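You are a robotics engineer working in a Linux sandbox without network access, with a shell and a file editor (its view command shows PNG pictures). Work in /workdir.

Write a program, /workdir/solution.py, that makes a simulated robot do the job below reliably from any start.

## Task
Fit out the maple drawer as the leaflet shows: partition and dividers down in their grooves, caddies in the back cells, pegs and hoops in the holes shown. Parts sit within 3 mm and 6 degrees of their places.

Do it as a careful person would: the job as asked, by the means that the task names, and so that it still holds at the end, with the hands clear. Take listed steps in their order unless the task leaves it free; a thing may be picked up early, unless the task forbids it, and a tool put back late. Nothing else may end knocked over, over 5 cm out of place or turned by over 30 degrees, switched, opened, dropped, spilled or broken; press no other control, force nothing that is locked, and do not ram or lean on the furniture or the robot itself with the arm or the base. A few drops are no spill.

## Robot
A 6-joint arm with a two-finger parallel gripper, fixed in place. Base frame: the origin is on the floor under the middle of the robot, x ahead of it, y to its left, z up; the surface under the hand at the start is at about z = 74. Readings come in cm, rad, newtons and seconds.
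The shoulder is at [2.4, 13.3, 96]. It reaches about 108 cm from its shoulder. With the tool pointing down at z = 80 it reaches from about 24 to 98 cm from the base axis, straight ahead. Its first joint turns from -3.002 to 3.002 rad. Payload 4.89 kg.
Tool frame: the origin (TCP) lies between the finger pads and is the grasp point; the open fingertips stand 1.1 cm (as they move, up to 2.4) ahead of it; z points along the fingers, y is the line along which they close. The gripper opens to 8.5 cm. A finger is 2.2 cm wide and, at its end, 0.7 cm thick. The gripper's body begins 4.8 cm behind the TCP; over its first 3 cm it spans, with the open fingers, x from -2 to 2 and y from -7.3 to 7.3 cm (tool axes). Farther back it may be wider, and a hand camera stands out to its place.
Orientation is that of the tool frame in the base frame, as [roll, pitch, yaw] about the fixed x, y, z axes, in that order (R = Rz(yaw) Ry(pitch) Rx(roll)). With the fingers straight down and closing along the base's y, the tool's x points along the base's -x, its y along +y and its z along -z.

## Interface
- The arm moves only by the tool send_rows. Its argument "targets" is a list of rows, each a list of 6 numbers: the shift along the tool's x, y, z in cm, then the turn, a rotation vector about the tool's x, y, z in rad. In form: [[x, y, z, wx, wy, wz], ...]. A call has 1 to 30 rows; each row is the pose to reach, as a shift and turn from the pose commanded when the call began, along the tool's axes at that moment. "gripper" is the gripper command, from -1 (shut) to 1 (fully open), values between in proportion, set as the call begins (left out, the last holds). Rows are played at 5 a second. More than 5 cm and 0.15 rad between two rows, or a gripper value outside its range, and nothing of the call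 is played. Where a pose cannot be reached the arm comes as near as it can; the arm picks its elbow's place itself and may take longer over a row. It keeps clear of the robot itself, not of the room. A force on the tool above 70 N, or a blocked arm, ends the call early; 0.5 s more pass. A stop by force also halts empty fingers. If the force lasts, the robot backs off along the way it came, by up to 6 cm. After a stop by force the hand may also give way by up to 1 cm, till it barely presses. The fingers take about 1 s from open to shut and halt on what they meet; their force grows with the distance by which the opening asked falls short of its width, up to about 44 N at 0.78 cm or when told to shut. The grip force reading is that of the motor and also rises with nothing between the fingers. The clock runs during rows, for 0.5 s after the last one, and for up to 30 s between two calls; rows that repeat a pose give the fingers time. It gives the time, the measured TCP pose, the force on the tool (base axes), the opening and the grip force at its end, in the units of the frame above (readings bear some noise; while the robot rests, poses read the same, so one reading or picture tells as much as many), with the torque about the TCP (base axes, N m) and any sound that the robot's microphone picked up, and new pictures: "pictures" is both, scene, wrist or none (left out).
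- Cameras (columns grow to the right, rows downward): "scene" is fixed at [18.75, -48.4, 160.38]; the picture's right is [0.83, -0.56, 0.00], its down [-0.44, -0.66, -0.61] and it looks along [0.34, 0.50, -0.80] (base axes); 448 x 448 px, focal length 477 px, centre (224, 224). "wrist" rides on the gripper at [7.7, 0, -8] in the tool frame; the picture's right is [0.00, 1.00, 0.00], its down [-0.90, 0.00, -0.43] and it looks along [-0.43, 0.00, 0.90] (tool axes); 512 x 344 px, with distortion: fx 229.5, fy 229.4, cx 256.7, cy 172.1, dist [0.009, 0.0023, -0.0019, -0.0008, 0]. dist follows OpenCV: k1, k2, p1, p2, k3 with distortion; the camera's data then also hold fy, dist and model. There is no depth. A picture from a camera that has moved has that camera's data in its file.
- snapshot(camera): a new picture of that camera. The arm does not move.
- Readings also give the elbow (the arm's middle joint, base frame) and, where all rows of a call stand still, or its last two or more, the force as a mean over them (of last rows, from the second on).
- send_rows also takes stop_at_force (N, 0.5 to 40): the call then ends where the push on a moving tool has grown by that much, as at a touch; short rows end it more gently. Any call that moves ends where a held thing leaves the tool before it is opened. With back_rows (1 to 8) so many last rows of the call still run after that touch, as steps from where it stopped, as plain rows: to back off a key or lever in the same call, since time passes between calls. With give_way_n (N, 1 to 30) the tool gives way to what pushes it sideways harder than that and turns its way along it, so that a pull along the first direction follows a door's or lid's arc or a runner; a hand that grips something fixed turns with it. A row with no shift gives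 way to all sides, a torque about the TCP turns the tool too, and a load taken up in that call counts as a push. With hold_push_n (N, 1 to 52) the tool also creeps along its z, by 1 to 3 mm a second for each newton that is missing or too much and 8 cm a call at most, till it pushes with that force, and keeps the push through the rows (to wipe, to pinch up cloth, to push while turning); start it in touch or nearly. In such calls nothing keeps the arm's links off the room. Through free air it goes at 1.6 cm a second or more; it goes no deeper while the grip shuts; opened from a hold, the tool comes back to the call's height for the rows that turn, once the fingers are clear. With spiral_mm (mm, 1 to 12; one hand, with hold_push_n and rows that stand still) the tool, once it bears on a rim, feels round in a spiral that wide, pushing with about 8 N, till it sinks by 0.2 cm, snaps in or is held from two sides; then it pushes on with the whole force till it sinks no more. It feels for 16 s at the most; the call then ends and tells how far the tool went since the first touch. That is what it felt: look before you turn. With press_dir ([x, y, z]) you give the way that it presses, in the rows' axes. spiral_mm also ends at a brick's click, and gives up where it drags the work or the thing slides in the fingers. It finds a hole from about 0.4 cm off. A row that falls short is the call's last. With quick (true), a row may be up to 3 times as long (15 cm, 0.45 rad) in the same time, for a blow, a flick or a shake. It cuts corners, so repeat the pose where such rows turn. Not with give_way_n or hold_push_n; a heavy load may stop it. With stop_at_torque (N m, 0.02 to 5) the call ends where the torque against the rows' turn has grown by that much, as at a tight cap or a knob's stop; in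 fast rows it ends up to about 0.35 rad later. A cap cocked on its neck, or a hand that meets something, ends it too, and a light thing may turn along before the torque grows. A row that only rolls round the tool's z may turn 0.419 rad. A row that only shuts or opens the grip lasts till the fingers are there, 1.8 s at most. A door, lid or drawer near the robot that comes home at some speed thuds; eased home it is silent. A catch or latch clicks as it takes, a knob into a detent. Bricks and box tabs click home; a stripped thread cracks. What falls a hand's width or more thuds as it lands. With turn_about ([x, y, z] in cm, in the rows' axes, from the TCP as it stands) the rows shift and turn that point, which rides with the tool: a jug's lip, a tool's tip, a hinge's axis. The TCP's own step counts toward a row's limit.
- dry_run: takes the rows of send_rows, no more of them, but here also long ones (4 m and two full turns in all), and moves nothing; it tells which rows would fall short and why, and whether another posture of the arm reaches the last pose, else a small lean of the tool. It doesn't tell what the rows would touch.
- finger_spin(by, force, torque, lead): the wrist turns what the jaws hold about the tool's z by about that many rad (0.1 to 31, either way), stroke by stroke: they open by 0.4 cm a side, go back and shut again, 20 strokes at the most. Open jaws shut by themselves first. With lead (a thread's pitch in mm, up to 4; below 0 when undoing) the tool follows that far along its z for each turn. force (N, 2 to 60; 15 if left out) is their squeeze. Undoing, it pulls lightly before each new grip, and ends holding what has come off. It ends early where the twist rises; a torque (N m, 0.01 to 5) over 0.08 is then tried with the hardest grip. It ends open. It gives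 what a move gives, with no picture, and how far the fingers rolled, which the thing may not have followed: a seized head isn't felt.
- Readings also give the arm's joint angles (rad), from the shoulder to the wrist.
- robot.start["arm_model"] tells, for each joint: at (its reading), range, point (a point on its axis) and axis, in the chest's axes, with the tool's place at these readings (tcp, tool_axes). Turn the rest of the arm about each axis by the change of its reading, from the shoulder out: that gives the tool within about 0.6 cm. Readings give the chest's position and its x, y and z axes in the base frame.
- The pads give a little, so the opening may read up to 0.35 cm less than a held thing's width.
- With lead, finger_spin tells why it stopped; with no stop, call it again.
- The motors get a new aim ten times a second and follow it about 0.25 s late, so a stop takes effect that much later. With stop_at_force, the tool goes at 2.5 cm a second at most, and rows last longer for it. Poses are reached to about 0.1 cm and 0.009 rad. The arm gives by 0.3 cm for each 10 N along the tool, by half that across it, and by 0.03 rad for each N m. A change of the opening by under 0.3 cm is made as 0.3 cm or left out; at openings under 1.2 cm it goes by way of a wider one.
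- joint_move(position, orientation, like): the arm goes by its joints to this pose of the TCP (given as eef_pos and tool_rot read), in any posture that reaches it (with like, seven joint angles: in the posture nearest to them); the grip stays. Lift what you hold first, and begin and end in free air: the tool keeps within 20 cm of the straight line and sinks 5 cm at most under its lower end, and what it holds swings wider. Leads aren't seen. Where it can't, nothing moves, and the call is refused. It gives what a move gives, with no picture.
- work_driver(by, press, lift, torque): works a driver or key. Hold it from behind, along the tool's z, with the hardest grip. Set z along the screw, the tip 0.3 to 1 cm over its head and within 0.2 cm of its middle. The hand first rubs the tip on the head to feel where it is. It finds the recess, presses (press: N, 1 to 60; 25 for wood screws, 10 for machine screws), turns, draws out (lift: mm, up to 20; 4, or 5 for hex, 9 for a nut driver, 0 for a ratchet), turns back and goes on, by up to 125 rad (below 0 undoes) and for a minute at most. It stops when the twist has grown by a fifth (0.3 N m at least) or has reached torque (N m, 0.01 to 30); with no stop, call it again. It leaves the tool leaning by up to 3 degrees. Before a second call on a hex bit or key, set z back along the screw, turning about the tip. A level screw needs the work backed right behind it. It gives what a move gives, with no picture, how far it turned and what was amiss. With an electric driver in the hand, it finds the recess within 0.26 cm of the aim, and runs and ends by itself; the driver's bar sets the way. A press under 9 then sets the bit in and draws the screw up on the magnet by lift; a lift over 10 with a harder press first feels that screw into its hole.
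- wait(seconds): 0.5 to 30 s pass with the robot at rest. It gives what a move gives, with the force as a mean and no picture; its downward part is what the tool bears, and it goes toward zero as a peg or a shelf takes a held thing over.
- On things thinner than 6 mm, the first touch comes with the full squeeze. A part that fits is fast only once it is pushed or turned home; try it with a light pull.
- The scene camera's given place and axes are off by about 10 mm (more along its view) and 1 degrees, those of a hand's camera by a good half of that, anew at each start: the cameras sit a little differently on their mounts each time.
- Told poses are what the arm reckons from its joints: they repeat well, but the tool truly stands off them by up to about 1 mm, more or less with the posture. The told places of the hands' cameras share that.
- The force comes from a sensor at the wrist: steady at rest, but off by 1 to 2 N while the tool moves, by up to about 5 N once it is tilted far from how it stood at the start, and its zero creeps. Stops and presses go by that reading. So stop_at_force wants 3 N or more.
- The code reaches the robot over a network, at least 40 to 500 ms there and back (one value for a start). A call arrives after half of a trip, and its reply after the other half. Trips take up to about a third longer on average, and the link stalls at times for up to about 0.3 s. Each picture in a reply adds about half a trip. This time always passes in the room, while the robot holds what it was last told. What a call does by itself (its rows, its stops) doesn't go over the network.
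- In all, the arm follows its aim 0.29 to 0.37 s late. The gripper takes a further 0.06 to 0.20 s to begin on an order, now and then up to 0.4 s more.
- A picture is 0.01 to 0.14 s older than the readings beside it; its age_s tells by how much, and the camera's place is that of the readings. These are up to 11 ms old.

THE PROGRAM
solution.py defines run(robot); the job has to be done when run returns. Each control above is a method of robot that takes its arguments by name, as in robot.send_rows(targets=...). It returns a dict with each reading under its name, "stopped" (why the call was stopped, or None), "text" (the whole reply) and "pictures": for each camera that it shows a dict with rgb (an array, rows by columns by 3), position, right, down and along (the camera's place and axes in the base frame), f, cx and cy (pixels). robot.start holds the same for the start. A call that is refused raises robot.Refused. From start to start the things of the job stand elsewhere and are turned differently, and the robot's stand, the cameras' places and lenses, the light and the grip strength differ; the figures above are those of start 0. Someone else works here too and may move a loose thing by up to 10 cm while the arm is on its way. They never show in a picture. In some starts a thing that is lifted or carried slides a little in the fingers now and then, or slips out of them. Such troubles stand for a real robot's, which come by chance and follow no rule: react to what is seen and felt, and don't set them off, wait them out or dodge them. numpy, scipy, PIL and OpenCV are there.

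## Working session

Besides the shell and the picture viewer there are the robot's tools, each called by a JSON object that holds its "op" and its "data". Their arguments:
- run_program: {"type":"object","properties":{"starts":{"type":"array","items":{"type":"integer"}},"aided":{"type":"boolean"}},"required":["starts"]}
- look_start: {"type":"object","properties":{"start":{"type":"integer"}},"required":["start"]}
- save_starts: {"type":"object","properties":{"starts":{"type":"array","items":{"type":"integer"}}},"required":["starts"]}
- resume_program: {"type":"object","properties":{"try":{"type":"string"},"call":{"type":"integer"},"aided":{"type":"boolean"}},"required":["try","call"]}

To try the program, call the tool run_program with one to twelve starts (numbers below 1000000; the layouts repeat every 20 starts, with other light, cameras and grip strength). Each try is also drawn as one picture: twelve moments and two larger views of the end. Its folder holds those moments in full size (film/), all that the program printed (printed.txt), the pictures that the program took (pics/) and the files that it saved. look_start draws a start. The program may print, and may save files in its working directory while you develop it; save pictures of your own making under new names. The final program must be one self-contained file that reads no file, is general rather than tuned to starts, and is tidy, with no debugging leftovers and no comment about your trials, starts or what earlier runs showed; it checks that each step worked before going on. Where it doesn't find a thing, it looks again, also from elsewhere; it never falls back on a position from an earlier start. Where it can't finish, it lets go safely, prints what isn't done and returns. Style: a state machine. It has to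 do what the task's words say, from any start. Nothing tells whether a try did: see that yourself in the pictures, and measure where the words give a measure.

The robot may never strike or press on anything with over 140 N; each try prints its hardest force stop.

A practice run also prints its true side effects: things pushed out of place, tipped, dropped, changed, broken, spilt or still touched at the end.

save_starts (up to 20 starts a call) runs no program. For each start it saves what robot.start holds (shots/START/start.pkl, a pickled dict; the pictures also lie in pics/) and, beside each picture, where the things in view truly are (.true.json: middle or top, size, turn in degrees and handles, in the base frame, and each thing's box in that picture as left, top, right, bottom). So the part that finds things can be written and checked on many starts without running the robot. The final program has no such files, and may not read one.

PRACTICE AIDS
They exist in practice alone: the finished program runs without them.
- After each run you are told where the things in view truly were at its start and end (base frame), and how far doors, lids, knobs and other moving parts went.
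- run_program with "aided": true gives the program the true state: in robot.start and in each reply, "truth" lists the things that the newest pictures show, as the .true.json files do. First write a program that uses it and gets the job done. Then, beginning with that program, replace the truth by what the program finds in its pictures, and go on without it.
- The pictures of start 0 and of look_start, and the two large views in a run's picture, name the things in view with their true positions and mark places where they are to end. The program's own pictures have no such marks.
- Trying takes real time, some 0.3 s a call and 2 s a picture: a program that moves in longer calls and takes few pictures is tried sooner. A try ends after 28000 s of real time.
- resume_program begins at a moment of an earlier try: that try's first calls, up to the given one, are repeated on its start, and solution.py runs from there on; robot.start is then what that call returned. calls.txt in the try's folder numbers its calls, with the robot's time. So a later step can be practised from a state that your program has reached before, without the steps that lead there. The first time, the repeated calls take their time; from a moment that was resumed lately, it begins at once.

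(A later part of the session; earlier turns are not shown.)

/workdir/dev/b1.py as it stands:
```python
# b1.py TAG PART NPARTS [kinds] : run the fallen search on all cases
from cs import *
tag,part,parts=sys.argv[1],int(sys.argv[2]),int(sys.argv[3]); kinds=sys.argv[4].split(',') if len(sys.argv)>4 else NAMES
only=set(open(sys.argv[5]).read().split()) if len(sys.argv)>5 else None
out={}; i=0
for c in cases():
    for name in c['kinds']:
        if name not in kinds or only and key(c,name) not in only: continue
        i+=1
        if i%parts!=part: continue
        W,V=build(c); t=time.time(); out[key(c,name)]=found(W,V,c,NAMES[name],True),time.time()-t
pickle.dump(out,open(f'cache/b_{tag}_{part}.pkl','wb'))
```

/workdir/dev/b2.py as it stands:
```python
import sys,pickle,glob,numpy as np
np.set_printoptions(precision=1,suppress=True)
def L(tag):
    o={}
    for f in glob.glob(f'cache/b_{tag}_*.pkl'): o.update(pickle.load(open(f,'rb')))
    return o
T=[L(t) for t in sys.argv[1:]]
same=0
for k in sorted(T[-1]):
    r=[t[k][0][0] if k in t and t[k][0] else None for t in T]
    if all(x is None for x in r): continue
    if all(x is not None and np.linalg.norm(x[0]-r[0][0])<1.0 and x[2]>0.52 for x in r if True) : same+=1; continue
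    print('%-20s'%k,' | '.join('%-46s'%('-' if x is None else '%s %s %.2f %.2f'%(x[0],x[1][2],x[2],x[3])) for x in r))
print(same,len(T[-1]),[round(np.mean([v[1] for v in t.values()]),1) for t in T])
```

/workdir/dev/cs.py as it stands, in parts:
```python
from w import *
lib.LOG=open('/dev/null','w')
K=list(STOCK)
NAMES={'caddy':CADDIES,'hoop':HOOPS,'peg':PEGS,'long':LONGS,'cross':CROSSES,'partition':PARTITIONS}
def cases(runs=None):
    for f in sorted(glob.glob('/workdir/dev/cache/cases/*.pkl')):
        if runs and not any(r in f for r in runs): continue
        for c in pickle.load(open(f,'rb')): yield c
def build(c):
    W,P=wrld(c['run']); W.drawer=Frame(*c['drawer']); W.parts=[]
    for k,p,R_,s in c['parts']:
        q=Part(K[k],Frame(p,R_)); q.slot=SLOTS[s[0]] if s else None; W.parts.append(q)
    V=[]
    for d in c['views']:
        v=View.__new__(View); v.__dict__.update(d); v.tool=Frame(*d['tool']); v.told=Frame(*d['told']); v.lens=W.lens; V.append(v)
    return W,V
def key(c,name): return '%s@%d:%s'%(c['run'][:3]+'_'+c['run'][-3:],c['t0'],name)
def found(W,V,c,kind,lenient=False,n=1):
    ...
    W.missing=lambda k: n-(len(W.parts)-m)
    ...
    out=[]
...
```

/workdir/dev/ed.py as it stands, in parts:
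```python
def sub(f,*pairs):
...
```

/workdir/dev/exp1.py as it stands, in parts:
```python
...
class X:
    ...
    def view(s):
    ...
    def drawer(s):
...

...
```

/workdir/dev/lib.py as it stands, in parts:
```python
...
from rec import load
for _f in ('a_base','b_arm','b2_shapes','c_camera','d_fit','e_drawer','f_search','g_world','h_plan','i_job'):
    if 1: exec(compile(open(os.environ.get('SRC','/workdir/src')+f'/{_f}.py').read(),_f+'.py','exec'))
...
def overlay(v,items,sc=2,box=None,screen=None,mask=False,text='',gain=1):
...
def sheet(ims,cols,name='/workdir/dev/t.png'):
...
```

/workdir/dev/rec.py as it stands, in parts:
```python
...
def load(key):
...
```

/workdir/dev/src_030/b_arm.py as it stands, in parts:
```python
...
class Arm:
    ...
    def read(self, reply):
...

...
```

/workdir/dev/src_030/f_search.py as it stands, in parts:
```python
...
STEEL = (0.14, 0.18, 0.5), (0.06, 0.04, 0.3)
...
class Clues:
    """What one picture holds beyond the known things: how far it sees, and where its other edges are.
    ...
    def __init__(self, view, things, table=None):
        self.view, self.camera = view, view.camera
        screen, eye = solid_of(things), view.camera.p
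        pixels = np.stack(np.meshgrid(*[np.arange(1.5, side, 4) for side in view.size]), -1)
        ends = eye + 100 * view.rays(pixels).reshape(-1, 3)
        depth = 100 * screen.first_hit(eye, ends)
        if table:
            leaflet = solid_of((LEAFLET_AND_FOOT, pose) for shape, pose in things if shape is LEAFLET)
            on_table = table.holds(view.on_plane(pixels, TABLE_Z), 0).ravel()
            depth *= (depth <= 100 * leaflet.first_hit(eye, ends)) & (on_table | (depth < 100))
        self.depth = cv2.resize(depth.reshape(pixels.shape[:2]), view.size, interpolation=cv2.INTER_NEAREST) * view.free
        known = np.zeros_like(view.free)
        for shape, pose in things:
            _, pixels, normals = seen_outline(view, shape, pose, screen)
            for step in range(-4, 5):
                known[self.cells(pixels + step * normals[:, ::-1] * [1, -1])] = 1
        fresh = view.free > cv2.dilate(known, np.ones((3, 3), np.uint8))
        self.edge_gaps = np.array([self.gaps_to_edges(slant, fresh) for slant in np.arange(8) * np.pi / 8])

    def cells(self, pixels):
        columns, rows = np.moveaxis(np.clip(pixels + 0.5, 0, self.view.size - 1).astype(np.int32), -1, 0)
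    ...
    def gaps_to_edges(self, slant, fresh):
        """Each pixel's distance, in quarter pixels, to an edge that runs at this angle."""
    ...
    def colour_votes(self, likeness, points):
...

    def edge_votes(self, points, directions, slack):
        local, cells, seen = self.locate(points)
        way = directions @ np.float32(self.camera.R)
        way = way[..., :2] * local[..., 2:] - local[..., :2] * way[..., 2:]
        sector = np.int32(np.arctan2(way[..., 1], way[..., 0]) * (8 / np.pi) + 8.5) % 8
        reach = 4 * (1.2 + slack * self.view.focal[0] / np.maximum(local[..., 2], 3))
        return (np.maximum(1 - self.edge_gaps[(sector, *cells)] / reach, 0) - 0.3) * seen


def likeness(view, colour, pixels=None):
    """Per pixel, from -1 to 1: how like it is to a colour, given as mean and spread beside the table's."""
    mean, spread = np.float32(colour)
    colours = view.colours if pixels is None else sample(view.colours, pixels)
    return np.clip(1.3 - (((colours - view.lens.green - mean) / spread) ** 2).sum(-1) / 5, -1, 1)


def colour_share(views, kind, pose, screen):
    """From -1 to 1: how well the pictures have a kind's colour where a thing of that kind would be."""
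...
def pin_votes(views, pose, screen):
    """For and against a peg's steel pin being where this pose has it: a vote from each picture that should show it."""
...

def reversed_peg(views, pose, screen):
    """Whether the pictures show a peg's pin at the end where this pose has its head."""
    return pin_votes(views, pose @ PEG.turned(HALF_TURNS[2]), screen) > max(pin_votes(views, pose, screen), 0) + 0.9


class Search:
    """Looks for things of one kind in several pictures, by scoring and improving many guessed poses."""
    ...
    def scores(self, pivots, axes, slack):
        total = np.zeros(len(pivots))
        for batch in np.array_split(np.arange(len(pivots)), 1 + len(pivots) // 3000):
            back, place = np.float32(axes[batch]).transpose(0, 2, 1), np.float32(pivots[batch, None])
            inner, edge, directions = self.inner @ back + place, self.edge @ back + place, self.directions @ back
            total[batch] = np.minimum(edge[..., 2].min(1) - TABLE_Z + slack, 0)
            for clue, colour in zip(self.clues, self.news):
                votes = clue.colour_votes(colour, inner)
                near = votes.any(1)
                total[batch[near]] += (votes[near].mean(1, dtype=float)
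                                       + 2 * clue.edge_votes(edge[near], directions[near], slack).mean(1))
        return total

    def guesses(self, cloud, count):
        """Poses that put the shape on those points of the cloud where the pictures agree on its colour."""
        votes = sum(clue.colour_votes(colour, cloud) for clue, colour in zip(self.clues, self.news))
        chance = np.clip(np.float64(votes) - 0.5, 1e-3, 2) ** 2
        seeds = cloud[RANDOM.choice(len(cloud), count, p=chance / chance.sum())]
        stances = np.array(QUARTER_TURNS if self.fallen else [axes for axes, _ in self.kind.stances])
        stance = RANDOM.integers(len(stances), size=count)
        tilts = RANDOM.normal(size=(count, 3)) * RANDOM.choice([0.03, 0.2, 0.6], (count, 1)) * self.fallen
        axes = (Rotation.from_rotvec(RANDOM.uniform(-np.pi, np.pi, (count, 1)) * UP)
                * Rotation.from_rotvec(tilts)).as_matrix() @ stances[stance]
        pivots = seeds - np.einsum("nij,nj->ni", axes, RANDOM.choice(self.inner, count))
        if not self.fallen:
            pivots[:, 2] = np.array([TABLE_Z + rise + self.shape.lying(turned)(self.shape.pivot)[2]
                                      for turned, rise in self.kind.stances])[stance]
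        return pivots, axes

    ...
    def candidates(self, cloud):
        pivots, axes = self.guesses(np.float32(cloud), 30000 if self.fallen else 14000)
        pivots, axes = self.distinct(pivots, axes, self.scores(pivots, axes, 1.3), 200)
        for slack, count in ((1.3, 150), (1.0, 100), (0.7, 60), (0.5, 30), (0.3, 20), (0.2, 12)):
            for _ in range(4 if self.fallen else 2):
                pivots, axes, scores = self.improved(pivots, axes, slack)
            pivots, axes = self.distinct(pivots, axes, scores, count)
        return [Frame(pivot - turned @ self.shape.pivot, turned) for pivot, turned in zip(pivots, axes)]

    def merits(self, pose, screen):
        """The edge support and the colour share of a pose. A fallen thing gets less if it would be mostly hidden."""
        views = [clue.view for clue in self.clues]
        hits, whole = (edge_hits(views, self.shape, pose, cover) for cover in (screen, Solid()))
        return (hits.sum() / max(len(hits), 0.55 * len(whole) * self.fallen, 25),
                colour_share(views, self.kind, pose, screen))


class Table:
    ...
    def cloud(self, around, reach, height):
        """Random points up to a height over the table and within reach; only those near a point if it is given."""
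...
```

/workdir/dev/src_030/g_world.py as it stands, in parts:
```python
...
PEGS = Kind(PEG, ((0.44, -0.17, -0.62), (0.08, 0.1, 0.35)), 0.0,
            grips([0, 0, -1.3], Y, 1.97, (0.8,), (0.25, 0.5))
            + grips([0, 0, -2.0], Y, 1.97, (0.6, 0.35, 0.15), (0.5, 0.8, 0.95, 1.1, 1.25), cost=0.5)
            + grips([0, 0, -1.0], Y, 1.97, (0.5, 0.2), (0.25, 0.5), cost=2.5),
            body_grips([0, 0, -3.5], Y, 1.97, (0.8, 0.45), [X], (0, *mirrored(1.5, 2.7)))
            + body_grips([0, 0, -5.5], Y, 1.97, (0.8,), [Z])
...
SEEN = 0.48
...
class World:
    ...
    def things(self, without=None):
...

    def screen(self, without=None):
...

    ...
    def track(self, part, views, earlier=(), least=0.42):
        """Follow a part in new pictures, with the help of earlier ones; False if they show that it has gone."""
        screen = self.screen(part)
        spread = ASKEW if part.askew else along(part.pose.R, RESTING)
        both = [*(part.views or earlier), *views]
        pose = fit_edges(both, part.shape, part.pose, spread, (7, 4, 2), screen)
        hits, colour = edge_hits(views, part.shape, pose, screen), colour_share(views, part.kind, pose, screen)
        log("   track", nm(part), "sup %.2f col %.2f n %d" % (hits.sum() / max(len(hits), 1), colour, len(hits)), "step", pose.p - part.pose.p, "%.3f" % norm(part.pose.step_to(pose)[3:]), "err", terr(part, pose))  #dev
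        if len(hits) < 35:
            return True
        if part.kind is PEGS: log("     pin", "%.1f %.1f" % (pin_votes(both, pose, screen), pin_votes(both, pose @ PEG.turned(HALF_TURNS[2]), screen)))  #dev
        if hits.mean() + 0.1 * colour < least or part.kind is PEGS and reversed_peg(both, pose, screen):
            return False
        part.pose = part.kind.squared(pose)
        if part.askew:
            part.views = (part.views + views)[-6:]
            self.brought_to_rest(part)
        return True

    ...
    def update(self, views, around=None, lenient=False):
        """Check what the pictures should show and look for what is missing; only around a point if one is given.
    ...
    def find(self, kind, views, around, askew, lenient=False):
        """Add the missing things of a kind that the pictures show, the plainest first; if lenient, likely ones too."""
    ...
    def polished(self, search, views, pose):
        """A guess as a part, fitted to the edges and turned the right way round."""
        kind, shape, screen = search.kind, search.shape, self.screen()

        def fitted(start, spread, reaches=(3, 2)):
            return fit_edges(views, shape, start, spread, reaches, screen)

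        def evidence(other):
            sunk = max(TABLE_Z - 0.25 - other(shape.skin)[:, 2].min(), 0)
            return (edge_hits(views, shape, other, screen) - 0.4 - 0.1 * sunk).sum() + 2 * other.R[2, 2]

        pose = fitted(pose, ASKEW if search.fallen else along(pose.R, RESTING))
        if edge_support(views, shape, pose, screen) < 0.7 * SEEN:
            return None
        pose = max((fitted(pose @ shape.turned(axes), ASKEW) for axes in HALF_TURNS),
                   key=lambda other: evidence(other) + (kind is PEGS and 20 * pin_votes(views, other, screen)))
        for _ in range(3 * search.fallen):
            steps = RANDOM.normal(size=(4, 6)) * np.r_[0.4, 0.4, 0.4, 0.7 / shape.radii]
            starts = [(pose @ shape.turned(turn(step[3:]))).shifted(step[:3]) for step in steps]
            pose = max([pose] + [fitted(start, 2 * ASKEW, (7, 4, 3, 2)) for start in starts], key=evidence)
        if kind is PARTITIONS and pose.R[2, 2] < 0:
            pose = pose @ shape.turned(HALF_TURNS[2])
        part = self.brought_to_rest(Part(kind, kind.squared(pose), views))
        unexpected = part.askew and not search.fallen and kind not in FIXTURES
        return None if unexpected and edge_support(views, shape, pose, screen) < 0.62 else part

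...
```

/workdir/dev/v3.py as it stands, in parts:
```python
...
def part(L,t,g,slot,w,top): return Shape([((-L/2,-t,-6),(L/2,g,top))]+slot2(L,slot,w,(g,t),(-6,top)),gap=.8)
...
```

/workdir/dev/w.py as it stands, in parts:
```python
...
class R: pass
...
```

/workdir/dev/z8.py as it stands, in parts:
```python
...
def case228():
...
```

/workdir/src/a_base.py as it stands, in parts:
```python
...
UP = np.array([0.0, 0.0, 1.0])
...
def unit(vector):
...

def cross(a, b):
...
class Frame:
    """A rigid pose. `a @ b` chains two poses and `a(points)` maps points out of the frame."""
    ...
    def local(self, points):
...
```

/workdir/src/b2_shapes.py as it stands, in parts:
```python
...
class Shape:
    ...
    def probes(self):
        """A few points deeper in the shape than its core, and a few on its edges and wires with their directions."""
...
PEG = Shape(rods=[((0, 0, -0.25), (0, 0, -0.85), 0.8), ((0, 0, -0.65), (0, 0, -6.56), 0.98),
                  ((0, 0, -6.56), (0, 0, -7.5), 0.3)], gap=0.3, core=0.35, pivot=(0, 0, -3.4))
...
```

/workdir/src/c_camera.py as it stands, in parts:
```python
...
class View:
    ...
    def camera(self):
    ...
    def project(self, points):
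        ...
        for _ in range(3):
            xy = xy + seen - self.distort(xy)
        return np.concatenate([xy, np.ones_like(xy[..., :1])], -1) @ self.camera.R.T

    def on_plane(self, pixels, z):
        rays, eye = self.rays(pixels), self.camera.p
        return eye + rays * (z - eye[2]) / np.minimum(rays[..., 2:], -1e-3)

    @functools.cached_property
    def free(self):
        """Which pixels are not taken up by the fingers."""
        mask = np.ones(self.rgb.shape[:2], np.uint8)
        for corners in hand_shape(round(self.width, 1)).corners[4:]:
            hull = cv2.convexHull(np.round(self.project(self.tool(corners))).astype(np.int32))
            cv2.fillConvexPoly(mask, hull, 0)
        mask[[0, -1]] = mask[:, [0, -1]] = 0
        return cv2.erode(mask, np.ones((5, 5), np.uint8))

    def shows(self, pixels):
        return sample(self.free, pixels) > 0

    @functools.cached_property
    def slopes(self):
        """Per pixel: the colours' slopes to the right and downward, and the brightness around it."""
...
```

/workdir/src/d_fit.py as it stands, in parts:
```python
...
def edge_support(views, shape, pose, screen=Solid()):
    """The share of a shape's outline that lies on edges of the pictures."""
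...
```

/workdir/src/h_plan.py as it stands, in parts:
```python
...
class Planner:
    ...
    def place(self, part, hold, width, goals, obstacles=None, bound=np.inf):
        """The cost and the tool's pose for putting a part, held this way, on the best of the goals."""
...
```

View /workdir/dev/t.png

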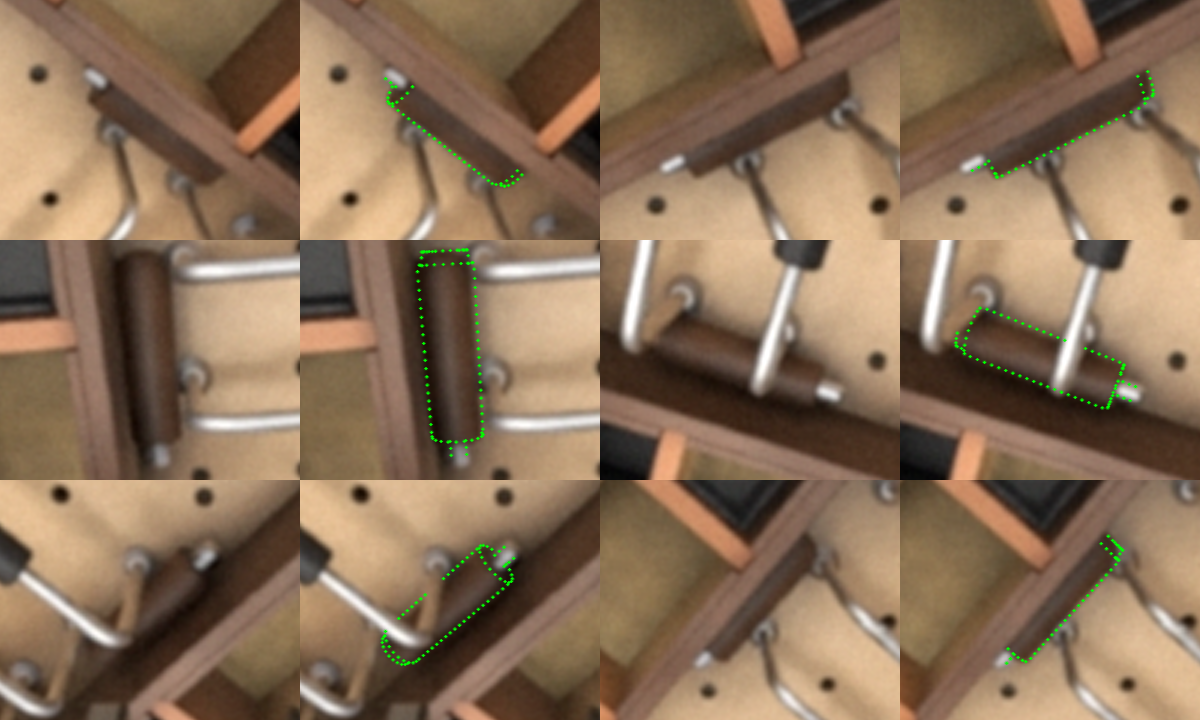

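```bash
cd /workdir/dev && export OMP_NUM_THREADS=1 OPENBLAS_NUM_THREADS=1; cat ed.py; cp -r ../src src_031a; python - <<'E'
exec(open('ed.py').read())
sub('f_search',
('''        fresh = view.free > cv2.dilate(known, np.ones((3, 3), np.uint8))
        self.edge_gaps = np.array([self.gaps_to_edges(slant, fresh) for slant in np.arange(8) * np.pi / 8])
''','''        fresh = view.free > cv2.dilate(known, np.ones((3, 3), np.uint8))
        self.edge_gaps = np.array([self.gaps_to_edges(slant, fresh) for slant in np.arange(8) * np.pi / 8])
        self.steel = cv2.dilate(np.maximum(likeness(view, STEEL), 0) * fresh, np.ones((5, 5), np.uint8))
'''),
('''        return (np.maximum(1 - self.edge_gaps[(sector, *cells)] / reach, 0) - 0.3) * seen
''','''        return (np.maximum(1 - self.edge_gaps[(sector, *cells)] / reach, 0) - 0.3) * seen

    def peg_votes(self, pivots, axes, slack):
        """Votes for the sides of pegs along these axes, which move with the eye, and for their steel pins."""
        line = pivots + np.float32([[-2.4], [-0.8], [0.8], [2.4]]) * axes
        side = 0.98 * unit(np.cross(axes, pivots - np.float32(self.camera.p)))
        return (self.edge_votes(np.hstack([line - side, line + side]), axes, slack).mean(1)
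                + 0.6 * self.colour_votes(self.steel, pivots - 3.75 * axes)[:, 0])
'''),
('''                                       + 2 * clue.edge_votes(edge[near], directions[near], slack).mean(1))
''','''                                       + 2 * clue.edge_votes(edge[near], directions[near], slack).mean(1))
                if self.fallen and self.shape is PEG:
                    total[batch[near]] += clue.peg_votes(place[near], back[near, 2:], slack)
'''))
E
cat > z11.py <<'E'
from z8 import *
Vs,W,D,true=case228(); lib.LOG=open('/dev/null','w')
for vs in (Vs[107:111],Vs[111:116]):
    S=Search([Clues(v,W.things(),W.table) for v in vs],PEGS,True)
    print('true score',[round(float(S.scores(true(PEG.pivot)[None],true.R[None],s)[0]),2) for s in (1.3,.7,.2)],np.round(S.merits(true,W.screen()),2))
    for c,n in zip(S.clues,S.news):
        print('  pegvotes %.2f pin %.2f'%(c.peg_votes(np.float32(true(PEG.pivot))[None,None],np.float32(true.R[:,2])[None,None],.2)[0],c.colour_votes(c.steel,np.float32(true([[0,0,-7.15]])))[0]))
    for rep in range(3):
      for p in S.candidates(W.table.cloud(D([-2,6.45,3]),112,16))[:3]:
        q=W.polished(S,vs,p)
        print(D.local(p(PEG.middle)),p.R[:,2],'%.2f'%S.scores(p(PEG.pivot)[None],p.R[None],.2)[0],np.round(S.merits(p,W.screen()),2),q and (D.local(q.middle),np.round(S.merits(q.pose,W.screen()),2)))
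      print()
E
python z11.py; cat o1.txt; ls cache/b_p0*
```

```text
def sub(f,*pairs):
    f='/workdir/src/'+f+'.py' if '/' not in f else f
    s=open(f).read()
    for a,b in pairs:
        assert s.count(a)==1,(f,a,s.count(a))
        s=s.replace(a,b)
    open(f,'w').write(s)
def cut(f,a,b,new):
    f='/workdir/src/'+f+'.py' if '/' not in f else f
    s=open(f).read(); assert s.count(a)==1,(a,s.count(a)); i=s.index(a); j=s.index(b,i+1) if b else len(s)
    open(f,'w').write(s[:i]+new+s[j:])
true score [3.21, 1.87, 0.43] [0.41 0.68]
  pegvotes 0.02 pin 0.00
  pegvotes -0.03 pin 0.00
  pegvotes 0.31 pin 0.41
  pegvotes -0.03 pin 0.00
[-9.13 11.48  6.24] [ 0.55  0.04 -0.84] 1.19 [0.2  0.93] None
[-8.75 14.49  1.74] [0.83 0.34 0.44] 1.16 [0.14 0.85] None
[ 1.39 12.32  0.08] [ 0.09 -0.85  0.51] 1.06 [0.14 0.83] None

[-10.22  12.68   4.46] [ 0.51 -0.35 -0.79] 1.56 [0.16 0.9 ] None
[-8.89 14.62  1.44] [0.86 0.29 0.42] 1.17 [0.18 0.85] None
[-11.78  12.21   2.26] [-0.33 -0.9   0.28] 1.08 [0.15 0.86] None

[-9.52 12.66  5.46] [ 0.52 -0.32 -0.79] 1.28 [0.16 0.93] None
[-8.77 14.56  1.74] [0.88 0.27 0.38] 1.25 [0.17 0.86] None
[-10.01  13.21   4.02] [ 0.5  -0.49 -0.72] 1.12 [0.15 0.93] None

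true score [7.47, 5.53, 2.72] [0.5 0.7]
  pegvotes 0.25 pin 0.44
  pegvotes 0.10 pin 0.00
  pegvotes 0.31 pin 0.47
  pegvotes 0.58 pin 1.00
  pegvotes 0.47 pin 0.86
[2.62 7.66 0.55] [-0.99  0.04 -0.15] 3.31 [0.21 0.82] (array([2.72, 7.99, 0.94]), array([0.48, 0.69]))
[-0.85 10.98  2.09] [ 0.05 -0.94  0.34] 2.24 [0.11 0.74] None
[2.3  7.57 2.74] [-0.89  0.11  0.45] 2.00 [0.15 0.63] None

[2.72 7.96 1.16] [-1.   -0.02 -0.02] 3.49 [0.43 0.73] (array([2.73, 7.99, 0.95]), array([0.48, 0.69]))
[-10.42  -6.33   3.04] [-0.32 -0.63  0.71] 1.87 [0.18 0.86] None
[-0.23 10.92  2.48] [-0.01 -0.95  0.3 ] 1.73 [0.1  0.72] None

[2.15 7.59 2.27] [-0.9   0.07  0.44] 1.83 [0.11 0.67] None
[-1.   10.84  2.17] [ 0.14 -0.94  0.31] 1.80 [0.13 0.71] None
[-10.36  -5.39   4.7 ] [ 0.34  0.74 -0.57] 1.56 [0.21 0.92] None

ls: cannot access 'cache/b_p0*': No such file or directory
```

```bash
cd /workdir/dev && export OMP_NUM_THREADS=1 OPENBLAS_NUM_THREADS=1; python - <<'E'
exec(open('ed.py').read())
sub('f_search',
('''        return (self.edge_votes(np.hstack([line - side, line + side]), axes, slack).mean(1)
                + 0.6 * self.colour_votes(self.steel, pivots - 3.75 * axes)[:, 0])
''','''        return (2 * self.edge_votes(np.hstack([line - side, line + side]), axes, slack).mean(1)
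                + self.colour_votes(self.steel, pivots - 3.75 * axes)[:, 0])
'''),
('''    def guesses(self, cloud, count):
        """Poses that put the shape on those points of the cloud where the pictures agree on its colour."""
        votes = sum(clue.colour_votes(colour, cloud) for clue, colour in zip(self.clues, self.news))
''','''    def guesses(self, cloud, count, anchors, colours):
        """Poses that put one of the shape's anchor points where in the cloud the pictures agree on its colour."""
        votes = sum(clue.colour_votes(colour, cloud) for clue, colour in zip(self.clues, colours))
'''),
('RANDOM.choice(self.inner, count))','RANDOM.choice(anchors, count))'),
('''        pivots, axes = self.guesses(np.float32(cloud), 30000 if self.fallen else 14000)
''','''        sources = [(30000 if self.fallen else 14000, self.inner, self.news)]
        if self.fallen and self.shape is PEG:
            sources.append((6000, [-3.75 * UP], [clue.steel for clue in self.clues]))
        pivots, axes = map(np.concatenate, zip(*(self.guesses(np.float32(cloud), *source) for source in sources)))
'''))
E
python z11.py; cat o1.txt; ls cache/b_p0*
```

```text
true score [4.3, 2.52, 0.63] [0.41 0.68]
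  pegvotes 0.05 pin 0.00
  pegvotes -0.07 pin 0.00
  pegvotes 0.54 pin 0.41
  pegvotes -0.05 pin 0.00
[-12.85  14.65   3.8 ] [-0.71  0.2  -0.68] 3.14 [0.09 0.75] None
[-12.82  10.67   3.94] [-0.58 -0.51 -0.63] 2.68 [0.04 0.5 ] None
[-10.78   9.33   7.08] [-0.99 -0.09  0.1 ] 1.96 [0.09 0.34] None

[-13.28  15.62   3.14] [-0.42  0.04 -0.91] 3.48 [0.03 0.64] None
[-13.54  14.28   3.39] [-0.49  0.35 -0.8 ] 2.83 [0.11 0.42] None
[-11.02   8.7    5.22] [-0.95  0.06 -0.3 ] 2.59 [0.12 0.5 ] None

[-12.92  14.45   3.66] [-0.54  0.41 -0.74] 2.22 [0.06 0.58] None
[-10.73   8.71   5.78] [-0.98  0.   -0.22] 2.21 [0.1  0.37] None
[-13.35   0.26   3.8 ] [-0.67 -0.3  -0.68] 2.10 [0.01 0.37] None

true score [10.3, 7.71, 3.88] [0.5 0.7]
  pegvotes 0.42 pin 0.44
  pegvotes 0.20 pin 0.00
  pegvotes 0.53 pin 0.47
  pegvotes 0.95 pin 1.00
  pegvotes 0.78 pin 0.86
[2.72 7.96 1.29] [-1.   -0.04  0.01] 5.04 [0.36 0.73] (array([2.74, 7.99, 0.95]), array([0.49, 0.69]))
[-10.87  10.4    5.8 ] [-0.97 -0.17 -0.2 ] 3.97 [0.13 0.36] None
[-12.87  -8.24   3.56] [-0.45 -0.4  -0.8 ] 3.61 [0.15 0.51] None

[2.74 7.94 2.25] [-1.    0.02  0.03] 4.85 [0.29 0.69] None
[2.54 7.77 0.65] [-0.97  0.05 -0.22] 4.60 [0.31 0.81] (array([2.74, 7.97, 0.86]), array([0.5 , 0.69]))
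[-10.77   8.98   5.72] [-0.96  0.11 -0.26] 3.52 [0.11 0.44] None

[2.73 8.   1.3 ] [-1.   -0.05 -0.  ] 5.01 [0.35 0.71] (array([2.73, 7.99, 0.95]), array([0.48, 0.69]))
[-3.43  8.49  0.65] [ 0.96 -0.21 -0.2 ] 4.38 [0.17 0.59] None
[-10.33   9.48   7.8 ] [-1.    0.03  0.06] 3.24 [0.14 0.19] None

ls: cannot access 'cache/b_p0*': No such file or directory
```

```bash
cd /workdir/dev && export OMP_NUM_THREADS=1 OPENBLAS_NUM_THREADS=1; cat > z12.py <<'E'
from z8 import *
Vs,W,D,true=case228(); ims=[]
for v in Vs[107:111]+Vs[112:114]:
    c=Clues(v,W.things(),W.table); im=v.rgb[:,:,::-1].astype(float)*1.2; s=c.steel[...,None]; ims.append(np.uint8(np.clip(im*(1-s)+s*[0,0,255],0,255)))
sheet(ims,3)
E
python z12.py
```

```text
(no output)
```

View /workdir/dev/t.png

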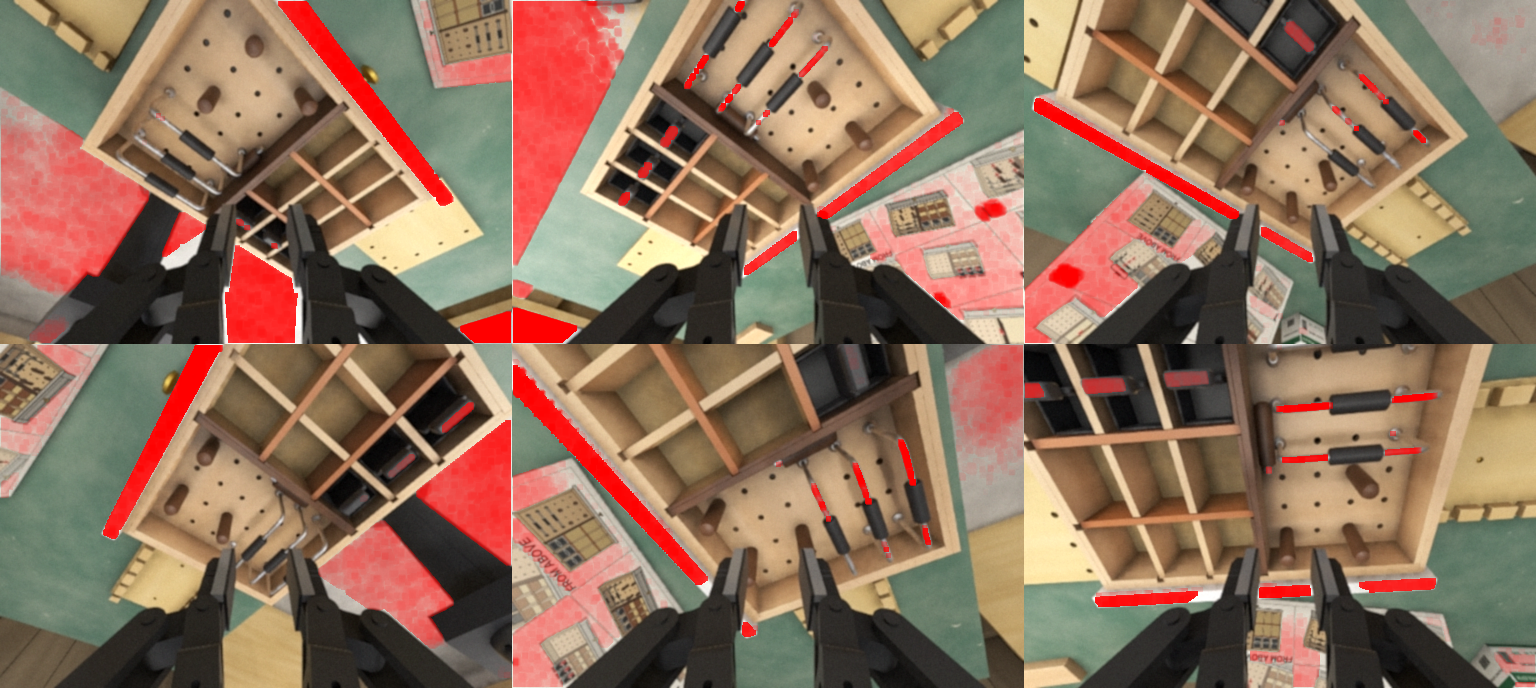

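```bash
cd /workdir/dev && export OMP_NUM_THREADS=1 OPENBLAS_NUM_THREADS=1; python - <<'E'
exec(open('ed.py').read())
sub('f_search',
('''        self.steel = cv2.dilate(np.maximum(likeness(view, STEEL), 0) * fresh, np.ones((5, 5), np.uint8))
''','''
    @functools.cached_property
    def glints(self):
        """Per pixel, from 0 to 1: whether there is a spot of steel close by that is small enough for a pin."""
        steel = np.maximum(likeness(self.view, STEEL), 0) * self.view.free
        _, labels, boxes, _ = cv2.connectedComponentsWithStats(np.uint8(steel > 0))
        return cv2.dilate(steel * (boxes[:, 2:4].max(1) < 15)[labels], np.ones((5, 5), np.uint8))
'''),('(self.steel, pivots','(self.glints, pivots'),('clue.steel for','clue.glints for'))
E
sed -i 's/c\.steel/c.glints/' z11.py z12.py; python z11.py; python z12.py;  cat o1.txt; ls cache/b_p0*
```

```text
true score [4.62, 2.84, 0.95] [0.41 0.68]
  pegvotes 0.05 pin 0.00
  pegvotes -0.07 pin 0.00
  pegvotes 0.86 pin 0.73
  pegvotes -0.05 pin 0.00
[-10.75  -5.33   4.38] [ 0.38  0.64 -0.67] 1.89 [0.18 0.69] None
[-10.93  13.39   3.09] [-0.5   0.39  0.77] 1.68 [0.18 0.89] None
[ 8.42 -5.67  5.77] [-0.72  0.48 -0.5 ] 1.55 [0.16 0.74] None

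[-10.1   13.22   4.16] [ 0.53 -0.52 -0.67] 1.91 [0.13 0.93] None
[-9.46 12.48  5.65] [ 0.53 -0.31 -0.79] 1.58 [0.15 0.93] None
[-3.14  8.36  1.41] [ 0.95  0.02 -0.31] 1.47 [0.09 0.53] None

[-0.61 21.99  1.85] [0.95 0.21 0.24] 1.90 [0.13 0.92] None
[-3.48  7.97  1.91] [1.   0.01 0.03] 1.87 [0.17 0.43] None
[-10.3   12.83   4.21] [ 0.5  -0.39 -0.77] 1.80 [0.16 0.91] None

true score [10.63, 8.04, 4.2] [0.5 0.7]
  pegvotes 0.75 pin 0.77
  pegvotes 0.20 pin 0.00
  pegvotes 0.53 pin 0.47
  pegvotes 0.95 pin 1.00
  pegvotes 0.78 pin 0.86
[2.61 8.03 1.53] [-0.98 -0.06  0.18] 5.83 [0.28 0.71] (array([2.74, 7.99, 0.94]), array([0.48, 0.69]))
[2.51 7.77 0.83] [-0.93  0.09 -0.36] 5.58 [0.21 0.75] (array([2.73, 7.99, 0.94]), array([0.48, 0.69]))
[-3.19  8.69  2.52] [ 0.91 -0.2   0.37] 4.65 [0.14 0.72] None

[2.71 8.05 1.87] [-1.    0.01 -0.01] 6.05 [0.23 0.68] None
[-3.8   8.52  1.4 ] [ 0.98 -0.14 -0.12] 5.61 [0.16 0.69] None
[2.46 7.66 0.54] [-0.97  0.08 -0.24] 5.58 [0.25 0.74] (array([2.74, 7.99, 0.94]), array([0.48, 0.69]))

[2.63 8.13 1.72] [-1.   -0.01 -0.05] 5.58 [0.29 0.6 ] None
[2.73 7.28 0.19] [-0.91  0.21 -0.37] 4.39 [0.14 0.64] None
[2.22 9.43 1.62] [-0.91 -0.41 -0.02] 4.25 [0.1  0.55] None

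ls: cannot access 'cache/b_p0*': No such file or directory
```

View /workdir/dev/t.png

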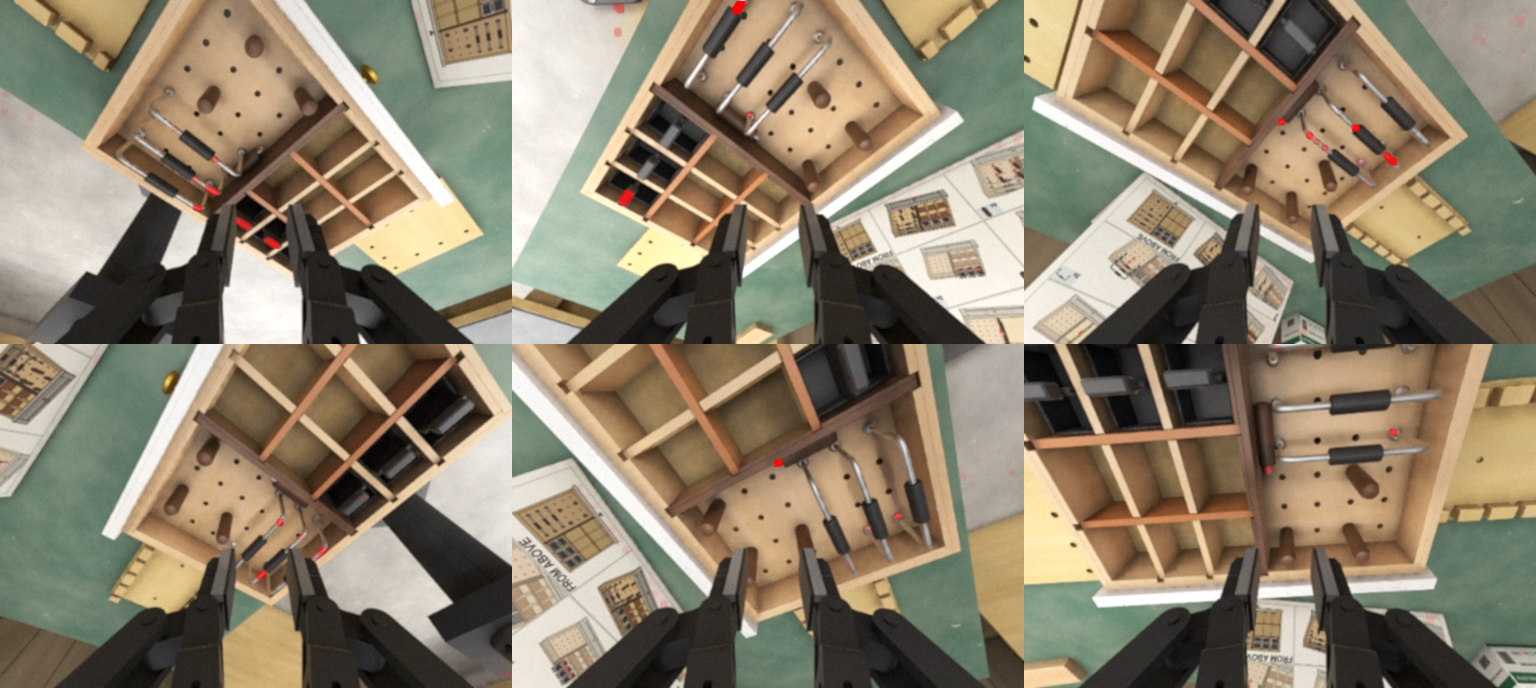

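```bash
cd /workdir/dev && export OMP_NUM_THREADS=1 OPENBLAS_NUM_THREADS=1; cat > z13.py <<'E'
from z8 import *
Vs,W,D,true=case228(); ims=[]
for v in Vs[111:116]+[Vs[109]]:
    c=Clues(v,W.things(),W.table); m=v.project(true(PEG.middle)); x,y=int(m[0]-50),int(m[1]-40)
    im=np.uint8(np.clip(v.rgb[:,:,::-1]*1.3,0,255)); g=c.edge_gaps.min(0); e=im.copy(); e[g==4]=(255,255,0); e[g==0]=(0,0,255)
    ax=np.float32(true.R[:,2])[None,None]; pv=np.float32(true(PEG.pivot))[None,None]
    line=pv+np.float32([[-2.4],[-.8],[.8],[2.4]])*ax; side=0.98*unit(np.cross(ax,pv-np.float32(c.camera.p))); P=np.hstack([line-side,line+side])
    print(c.edge_votes(P,ax,.2)[0],'| ends %.2f'%(2*c.edge_votes(np.float32(true(PEG.probes[1])),np.float32(PEG.probes[2]@true.R.T),.2).mean()))
    e=cv2.resize(e[y:y+80,x:x+100],None,fx=4,fy=4,interpolation=0)
    for q in v.project(P[0]): cv2.circle(e,(int((q[0]-x+.5)*4),int((q[1]-y+.5)*4)),3,(0,255,0),-1)
    ims.append(e)
sheet(ims,3)
E
python z13.py; ls cache/b_p0*; ps aux | grep b1.py | head -2
```

```text
[-0.3  -0.19  0.7  -0.3  -0.   -0.   -0.    0.  ] | ends 0.07
[ 0.7 -0.3  0.7 -0.3  0.  -0.  -0.   0. ] | ends -0.06
[ 0.45  0.45  0.45 -0.3  -0.3  -0.3  -0.12 -0.1 ] | ends 0.17
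[ 0.7  -0.3   0.7  -0.3  -0.3  -0.09 -0.3  -0.3 ] | ends -0.30
[ 0.43 -0.    0.42 -0.   -0.3  -0.3  -0.3  -0.3 ] | ends -0.13
[ 0.42 -0.3   0.7  -0.3  -0.    0.   -0.    0.  ] | ends -0.09
agent    13159  0.0  0.0   4320  2628 ?        S    02:05   0:00 grep b1.pyls: cannot access 'cache/b_p0*': No such file or directory
```

View /workdir/dev/t.png

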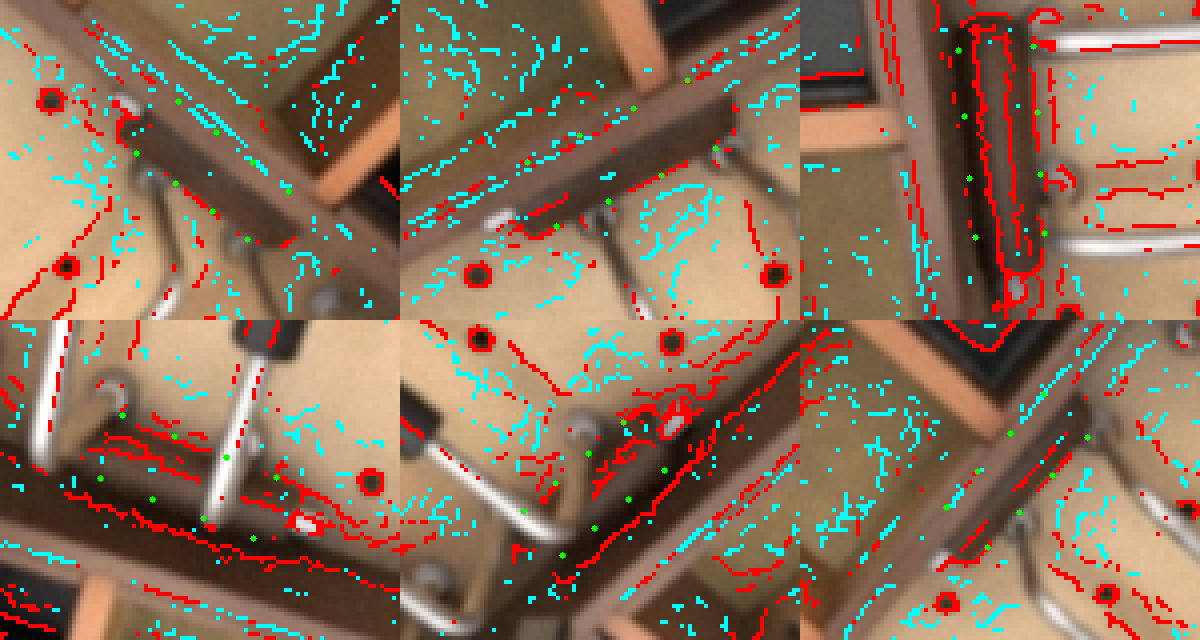

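```bash
cd /workdir/dev && export OMP_NUM_THREADS=1 OPENBLAS_NUM_THREADS=1; python - <<'E'
exec(open('ed.py').read())
sub('f_search',
('''def reversed_peg(''','''def pin_bonus(views, kind, pose, screen):
    """What a plainly seen pin adds to the edge support of a peg, which has few edges in the shade."""
    return 0.04 * np.clip(pin_votes(views, pose, screen), 0, 4) if kind is PEGS else 0


def reversed_peg('''),
('''        return (hits.sum() / max(len(hits), 0.55 * len(whole) * self.fallen, 25),
                colour_share(views, self.kind, pose, screen))
''','''        support = hits.sum() / max(len(hits), 0.55 * len(whole) * self.fallen, 25)
        return support + pin_bonus(views, self.kind, pose, screen), colour_share(views, self.kind, pose, screen)
'''))
sub('g_world',
('''        if edge_support(views, shape, pose, screen) < 0.7 * SEEN:
''','''        if edge_support(views, shape, pose, screen) + pin_bonus(views, kind, pose, screen) < 0.7 * SEEN:
'''),
('''        if hits.mean() + 0.1 * colour < least or part.kind is PEGS and reversed_peg(both, pose, screen):
''','''        merit = hits.mean() + 0.1 * colour + pin_bonus(views, part.kind, pose, screen)
        if merit < least or part.kind is PEGS and reversed_peg(both, pose, screen):
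'''))
E
cat > z14.py <<'E'
from z8 import *
Vs,W,D,true=case228()
for vs in (Vs[107:111],Vs[111:116],Vs[124:128]):
    for rep in range(3):
        W2=copy.copy(W); W2.parts=list(W.parts); W2.lost=[]; t=time.time()
        W2.find(PEGS,vs,D([-2,6.45,3]),True); print([D.local(p.middle) for p in W2.parts[len(W.parts):]],[D.local(p) for p in W2.lost],'%.1f s'%(time.time()-t))
E
python z14.py; ls cache/b_p0*
```

```text
  find peg True
[] [] 4.4 s
[] [] 3.8 s
  find peg True
[] [] 3.9 s
  find peg True 0.63,0.69/0.1* 0.40,0.52/1.4*
[array([2.72, 7.99, 0.95])] [] 6.4 s
  find peg True 0.63,0.69/0.1* 0.62,0.69/0.1* 0.45,0.48/1.3*
[array([2.73, 7.99, 0.96])] [] 6.1 s
  find peg True 0.63,0.69/0.2* 0.62,0.69/0.1*
[array([2.75, 7.98, 0.9 ])] [] 7.0 s
  find peg True
[] [] 3.8 s
  find peg True 0.34,0.83/17.4*
[] [] 3.9 s
  find peg True
[] [] 3.8 s
cache/b_p0_0.pkl
```

```bash
cd /workdir/dev && export OMP_NUM_THREADS=1 OPENBLAS_NUM_THREADS=1; python b1.py p1 0 2 peg > o1.txt 2>&1 & cd /workdir/dev; export OMP_NUM_THREADS=1 OPENBLAS_NUM_THREADS=1; python b1.py p1 1 2 peg > o2.txt 2>&1; wait; python b2.py p0 p1; cat set_g.py | head -40
```

```text
021_147@1469:peg     -                                              | [75.6 -8.1 82.3] [-0.6  0.   0.8] 0.47 0.91   
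021_147@1492:peg     [75.6 -8.1 82.3] [-0.6  0.   0.8] 0.51 0.96    | [75.6 -8.1 82.3] [-0.6 -0.   0.8] 0.51 0.96   
021_148@1098:peg     [ 71.3 -16.3  75. ] [-1.  0. -0.] 0.57 0.72    | [ 71.3 -16.3  75. ] [-1. -0. -0.] 0.44 0.57   
023_163@1592:peg     -                                              | [61.8 10.5 80.4] [-1.  -0.  -0.3] 0.39 0.60   
023_163@2756:peg     -                                              | [62.6 10.4 80.4] [-1.  -0.  -0.3] 0.40 0.72   
023_164@1022:peg     -                                              | [75.9  3.3 77.2] [-1.  0.  0.] 0.50 0.78      
023_164@1043:peg     -                                              | [75.9  3.3 77.1] [-1. -0. -0.] 0.50 0.68      
36 52 [np.float64(3.5), np.float64(4.6)]
DROP_SETS = []
ONLY = [0, 1, 2, 3, 4]
```

```bash
cd /workdir/dev && cut -c1-110 ../runs/030_start222/calls.txt | sed -n '68,84p'; echo; python - <<'E'
d='/workdir/runs/030_start228'
L=[l.rstrip() for l in open(d+'/calls.txt')]; sn=[i for i,l in enumerate(L) if 'snapshot' in l]
for k in range(100,118): print(k,L[sn[k]][:60])
E
```

```text
68 145.2 s send_rows
69 147.4 s send_rows
70 147.5 s snapshot
71 149.6 s send_rows
72 150.8 s send_rows
73 153.1 s send_rows
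74 157.5 s send_rows
75 158.8 s send_rows
76 159.0 s snapshot
77 163.4 s send_rows
78 163.5 s snapshot
79 168.0 s send_rows
80 168.1 s snapshot
81 172.5 s send_rows
82 172.6 s snapshot
83 186.1 s send_rows
84 186.3 s snapshot

100 361 827.0 s snapshot
101 366 851.9 s snapshot
102 369 857.1 s snapshot
103 372 864.7 s snapshot
104 374 870.0 s snapshot
105 376 875.4 s snapshot
106 378 880.7 s snapshot
107 380 888.5 s snapshot
108 382 894.0 s snapshot
109 384 899.6 s snapshot
110 386 905.1 s snapshot
111 388 913.3 s snapshot
112 390 918.0 s snapshot
113 392 922.8 s snapshot
114 394 927.5 s snapshot
115 396 932.3 s snapshot
116 399 947.3 s snapshot
117 401 952.1 s snapshot
```

```bash
cd /workdir/dev && export OMP_NUM_THREADS=1 OPENBLAS_NUM_THREADS=1; cat > z15.py <<'E'
from cs import *
ims=[]
R1={}
for f in glob.glob('cache/b_p1_*.pkl'): R1.update(pickle.load(open(f,'rb')))
for k in ['021_148@1098:peg','023_163@1592:peg','023_164@1022:peg','021_147@1469:peg']:
    c=next(c for c in cases([k[:3]+'_start'+k[4:7]]) if key(c,'peg')==k); W,V=build(c); p=Frame(*R1[k][0][0][:2]); print(k,W.drawer.local(p(PEG.middle)),p.R[:,2],pin_votes(V,p,W.screen()),len(V))
    for v in V[:4]:
        m=v.project(p(PEG.middle)); ims.append(overlay(v,[(PEG,p)],sc=3,box=(m[0]-50,m[1]-35,100,70),screen=W.screen(),gain=1.3,text=k))
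sheet(ims,4)
E
python z15.py
```

```text
021_148@1098:peg [-4.59 31.65 -1.23] [-1.    0.04 -0.  ] 1.4056914 4
023_163@1592:peg [ 8.99 10.76  5.22] [-0.96  0.1  -0.28] -3.0 4
023_164@1022:peg [-1.4   7.71  0.97] [0.99 0.11 0.01] 3.5846295 4
021_147@1469:peg [ 9.65 -7.82  3.05] [ 0.63 -0.05  0.77] -1.0 4
```

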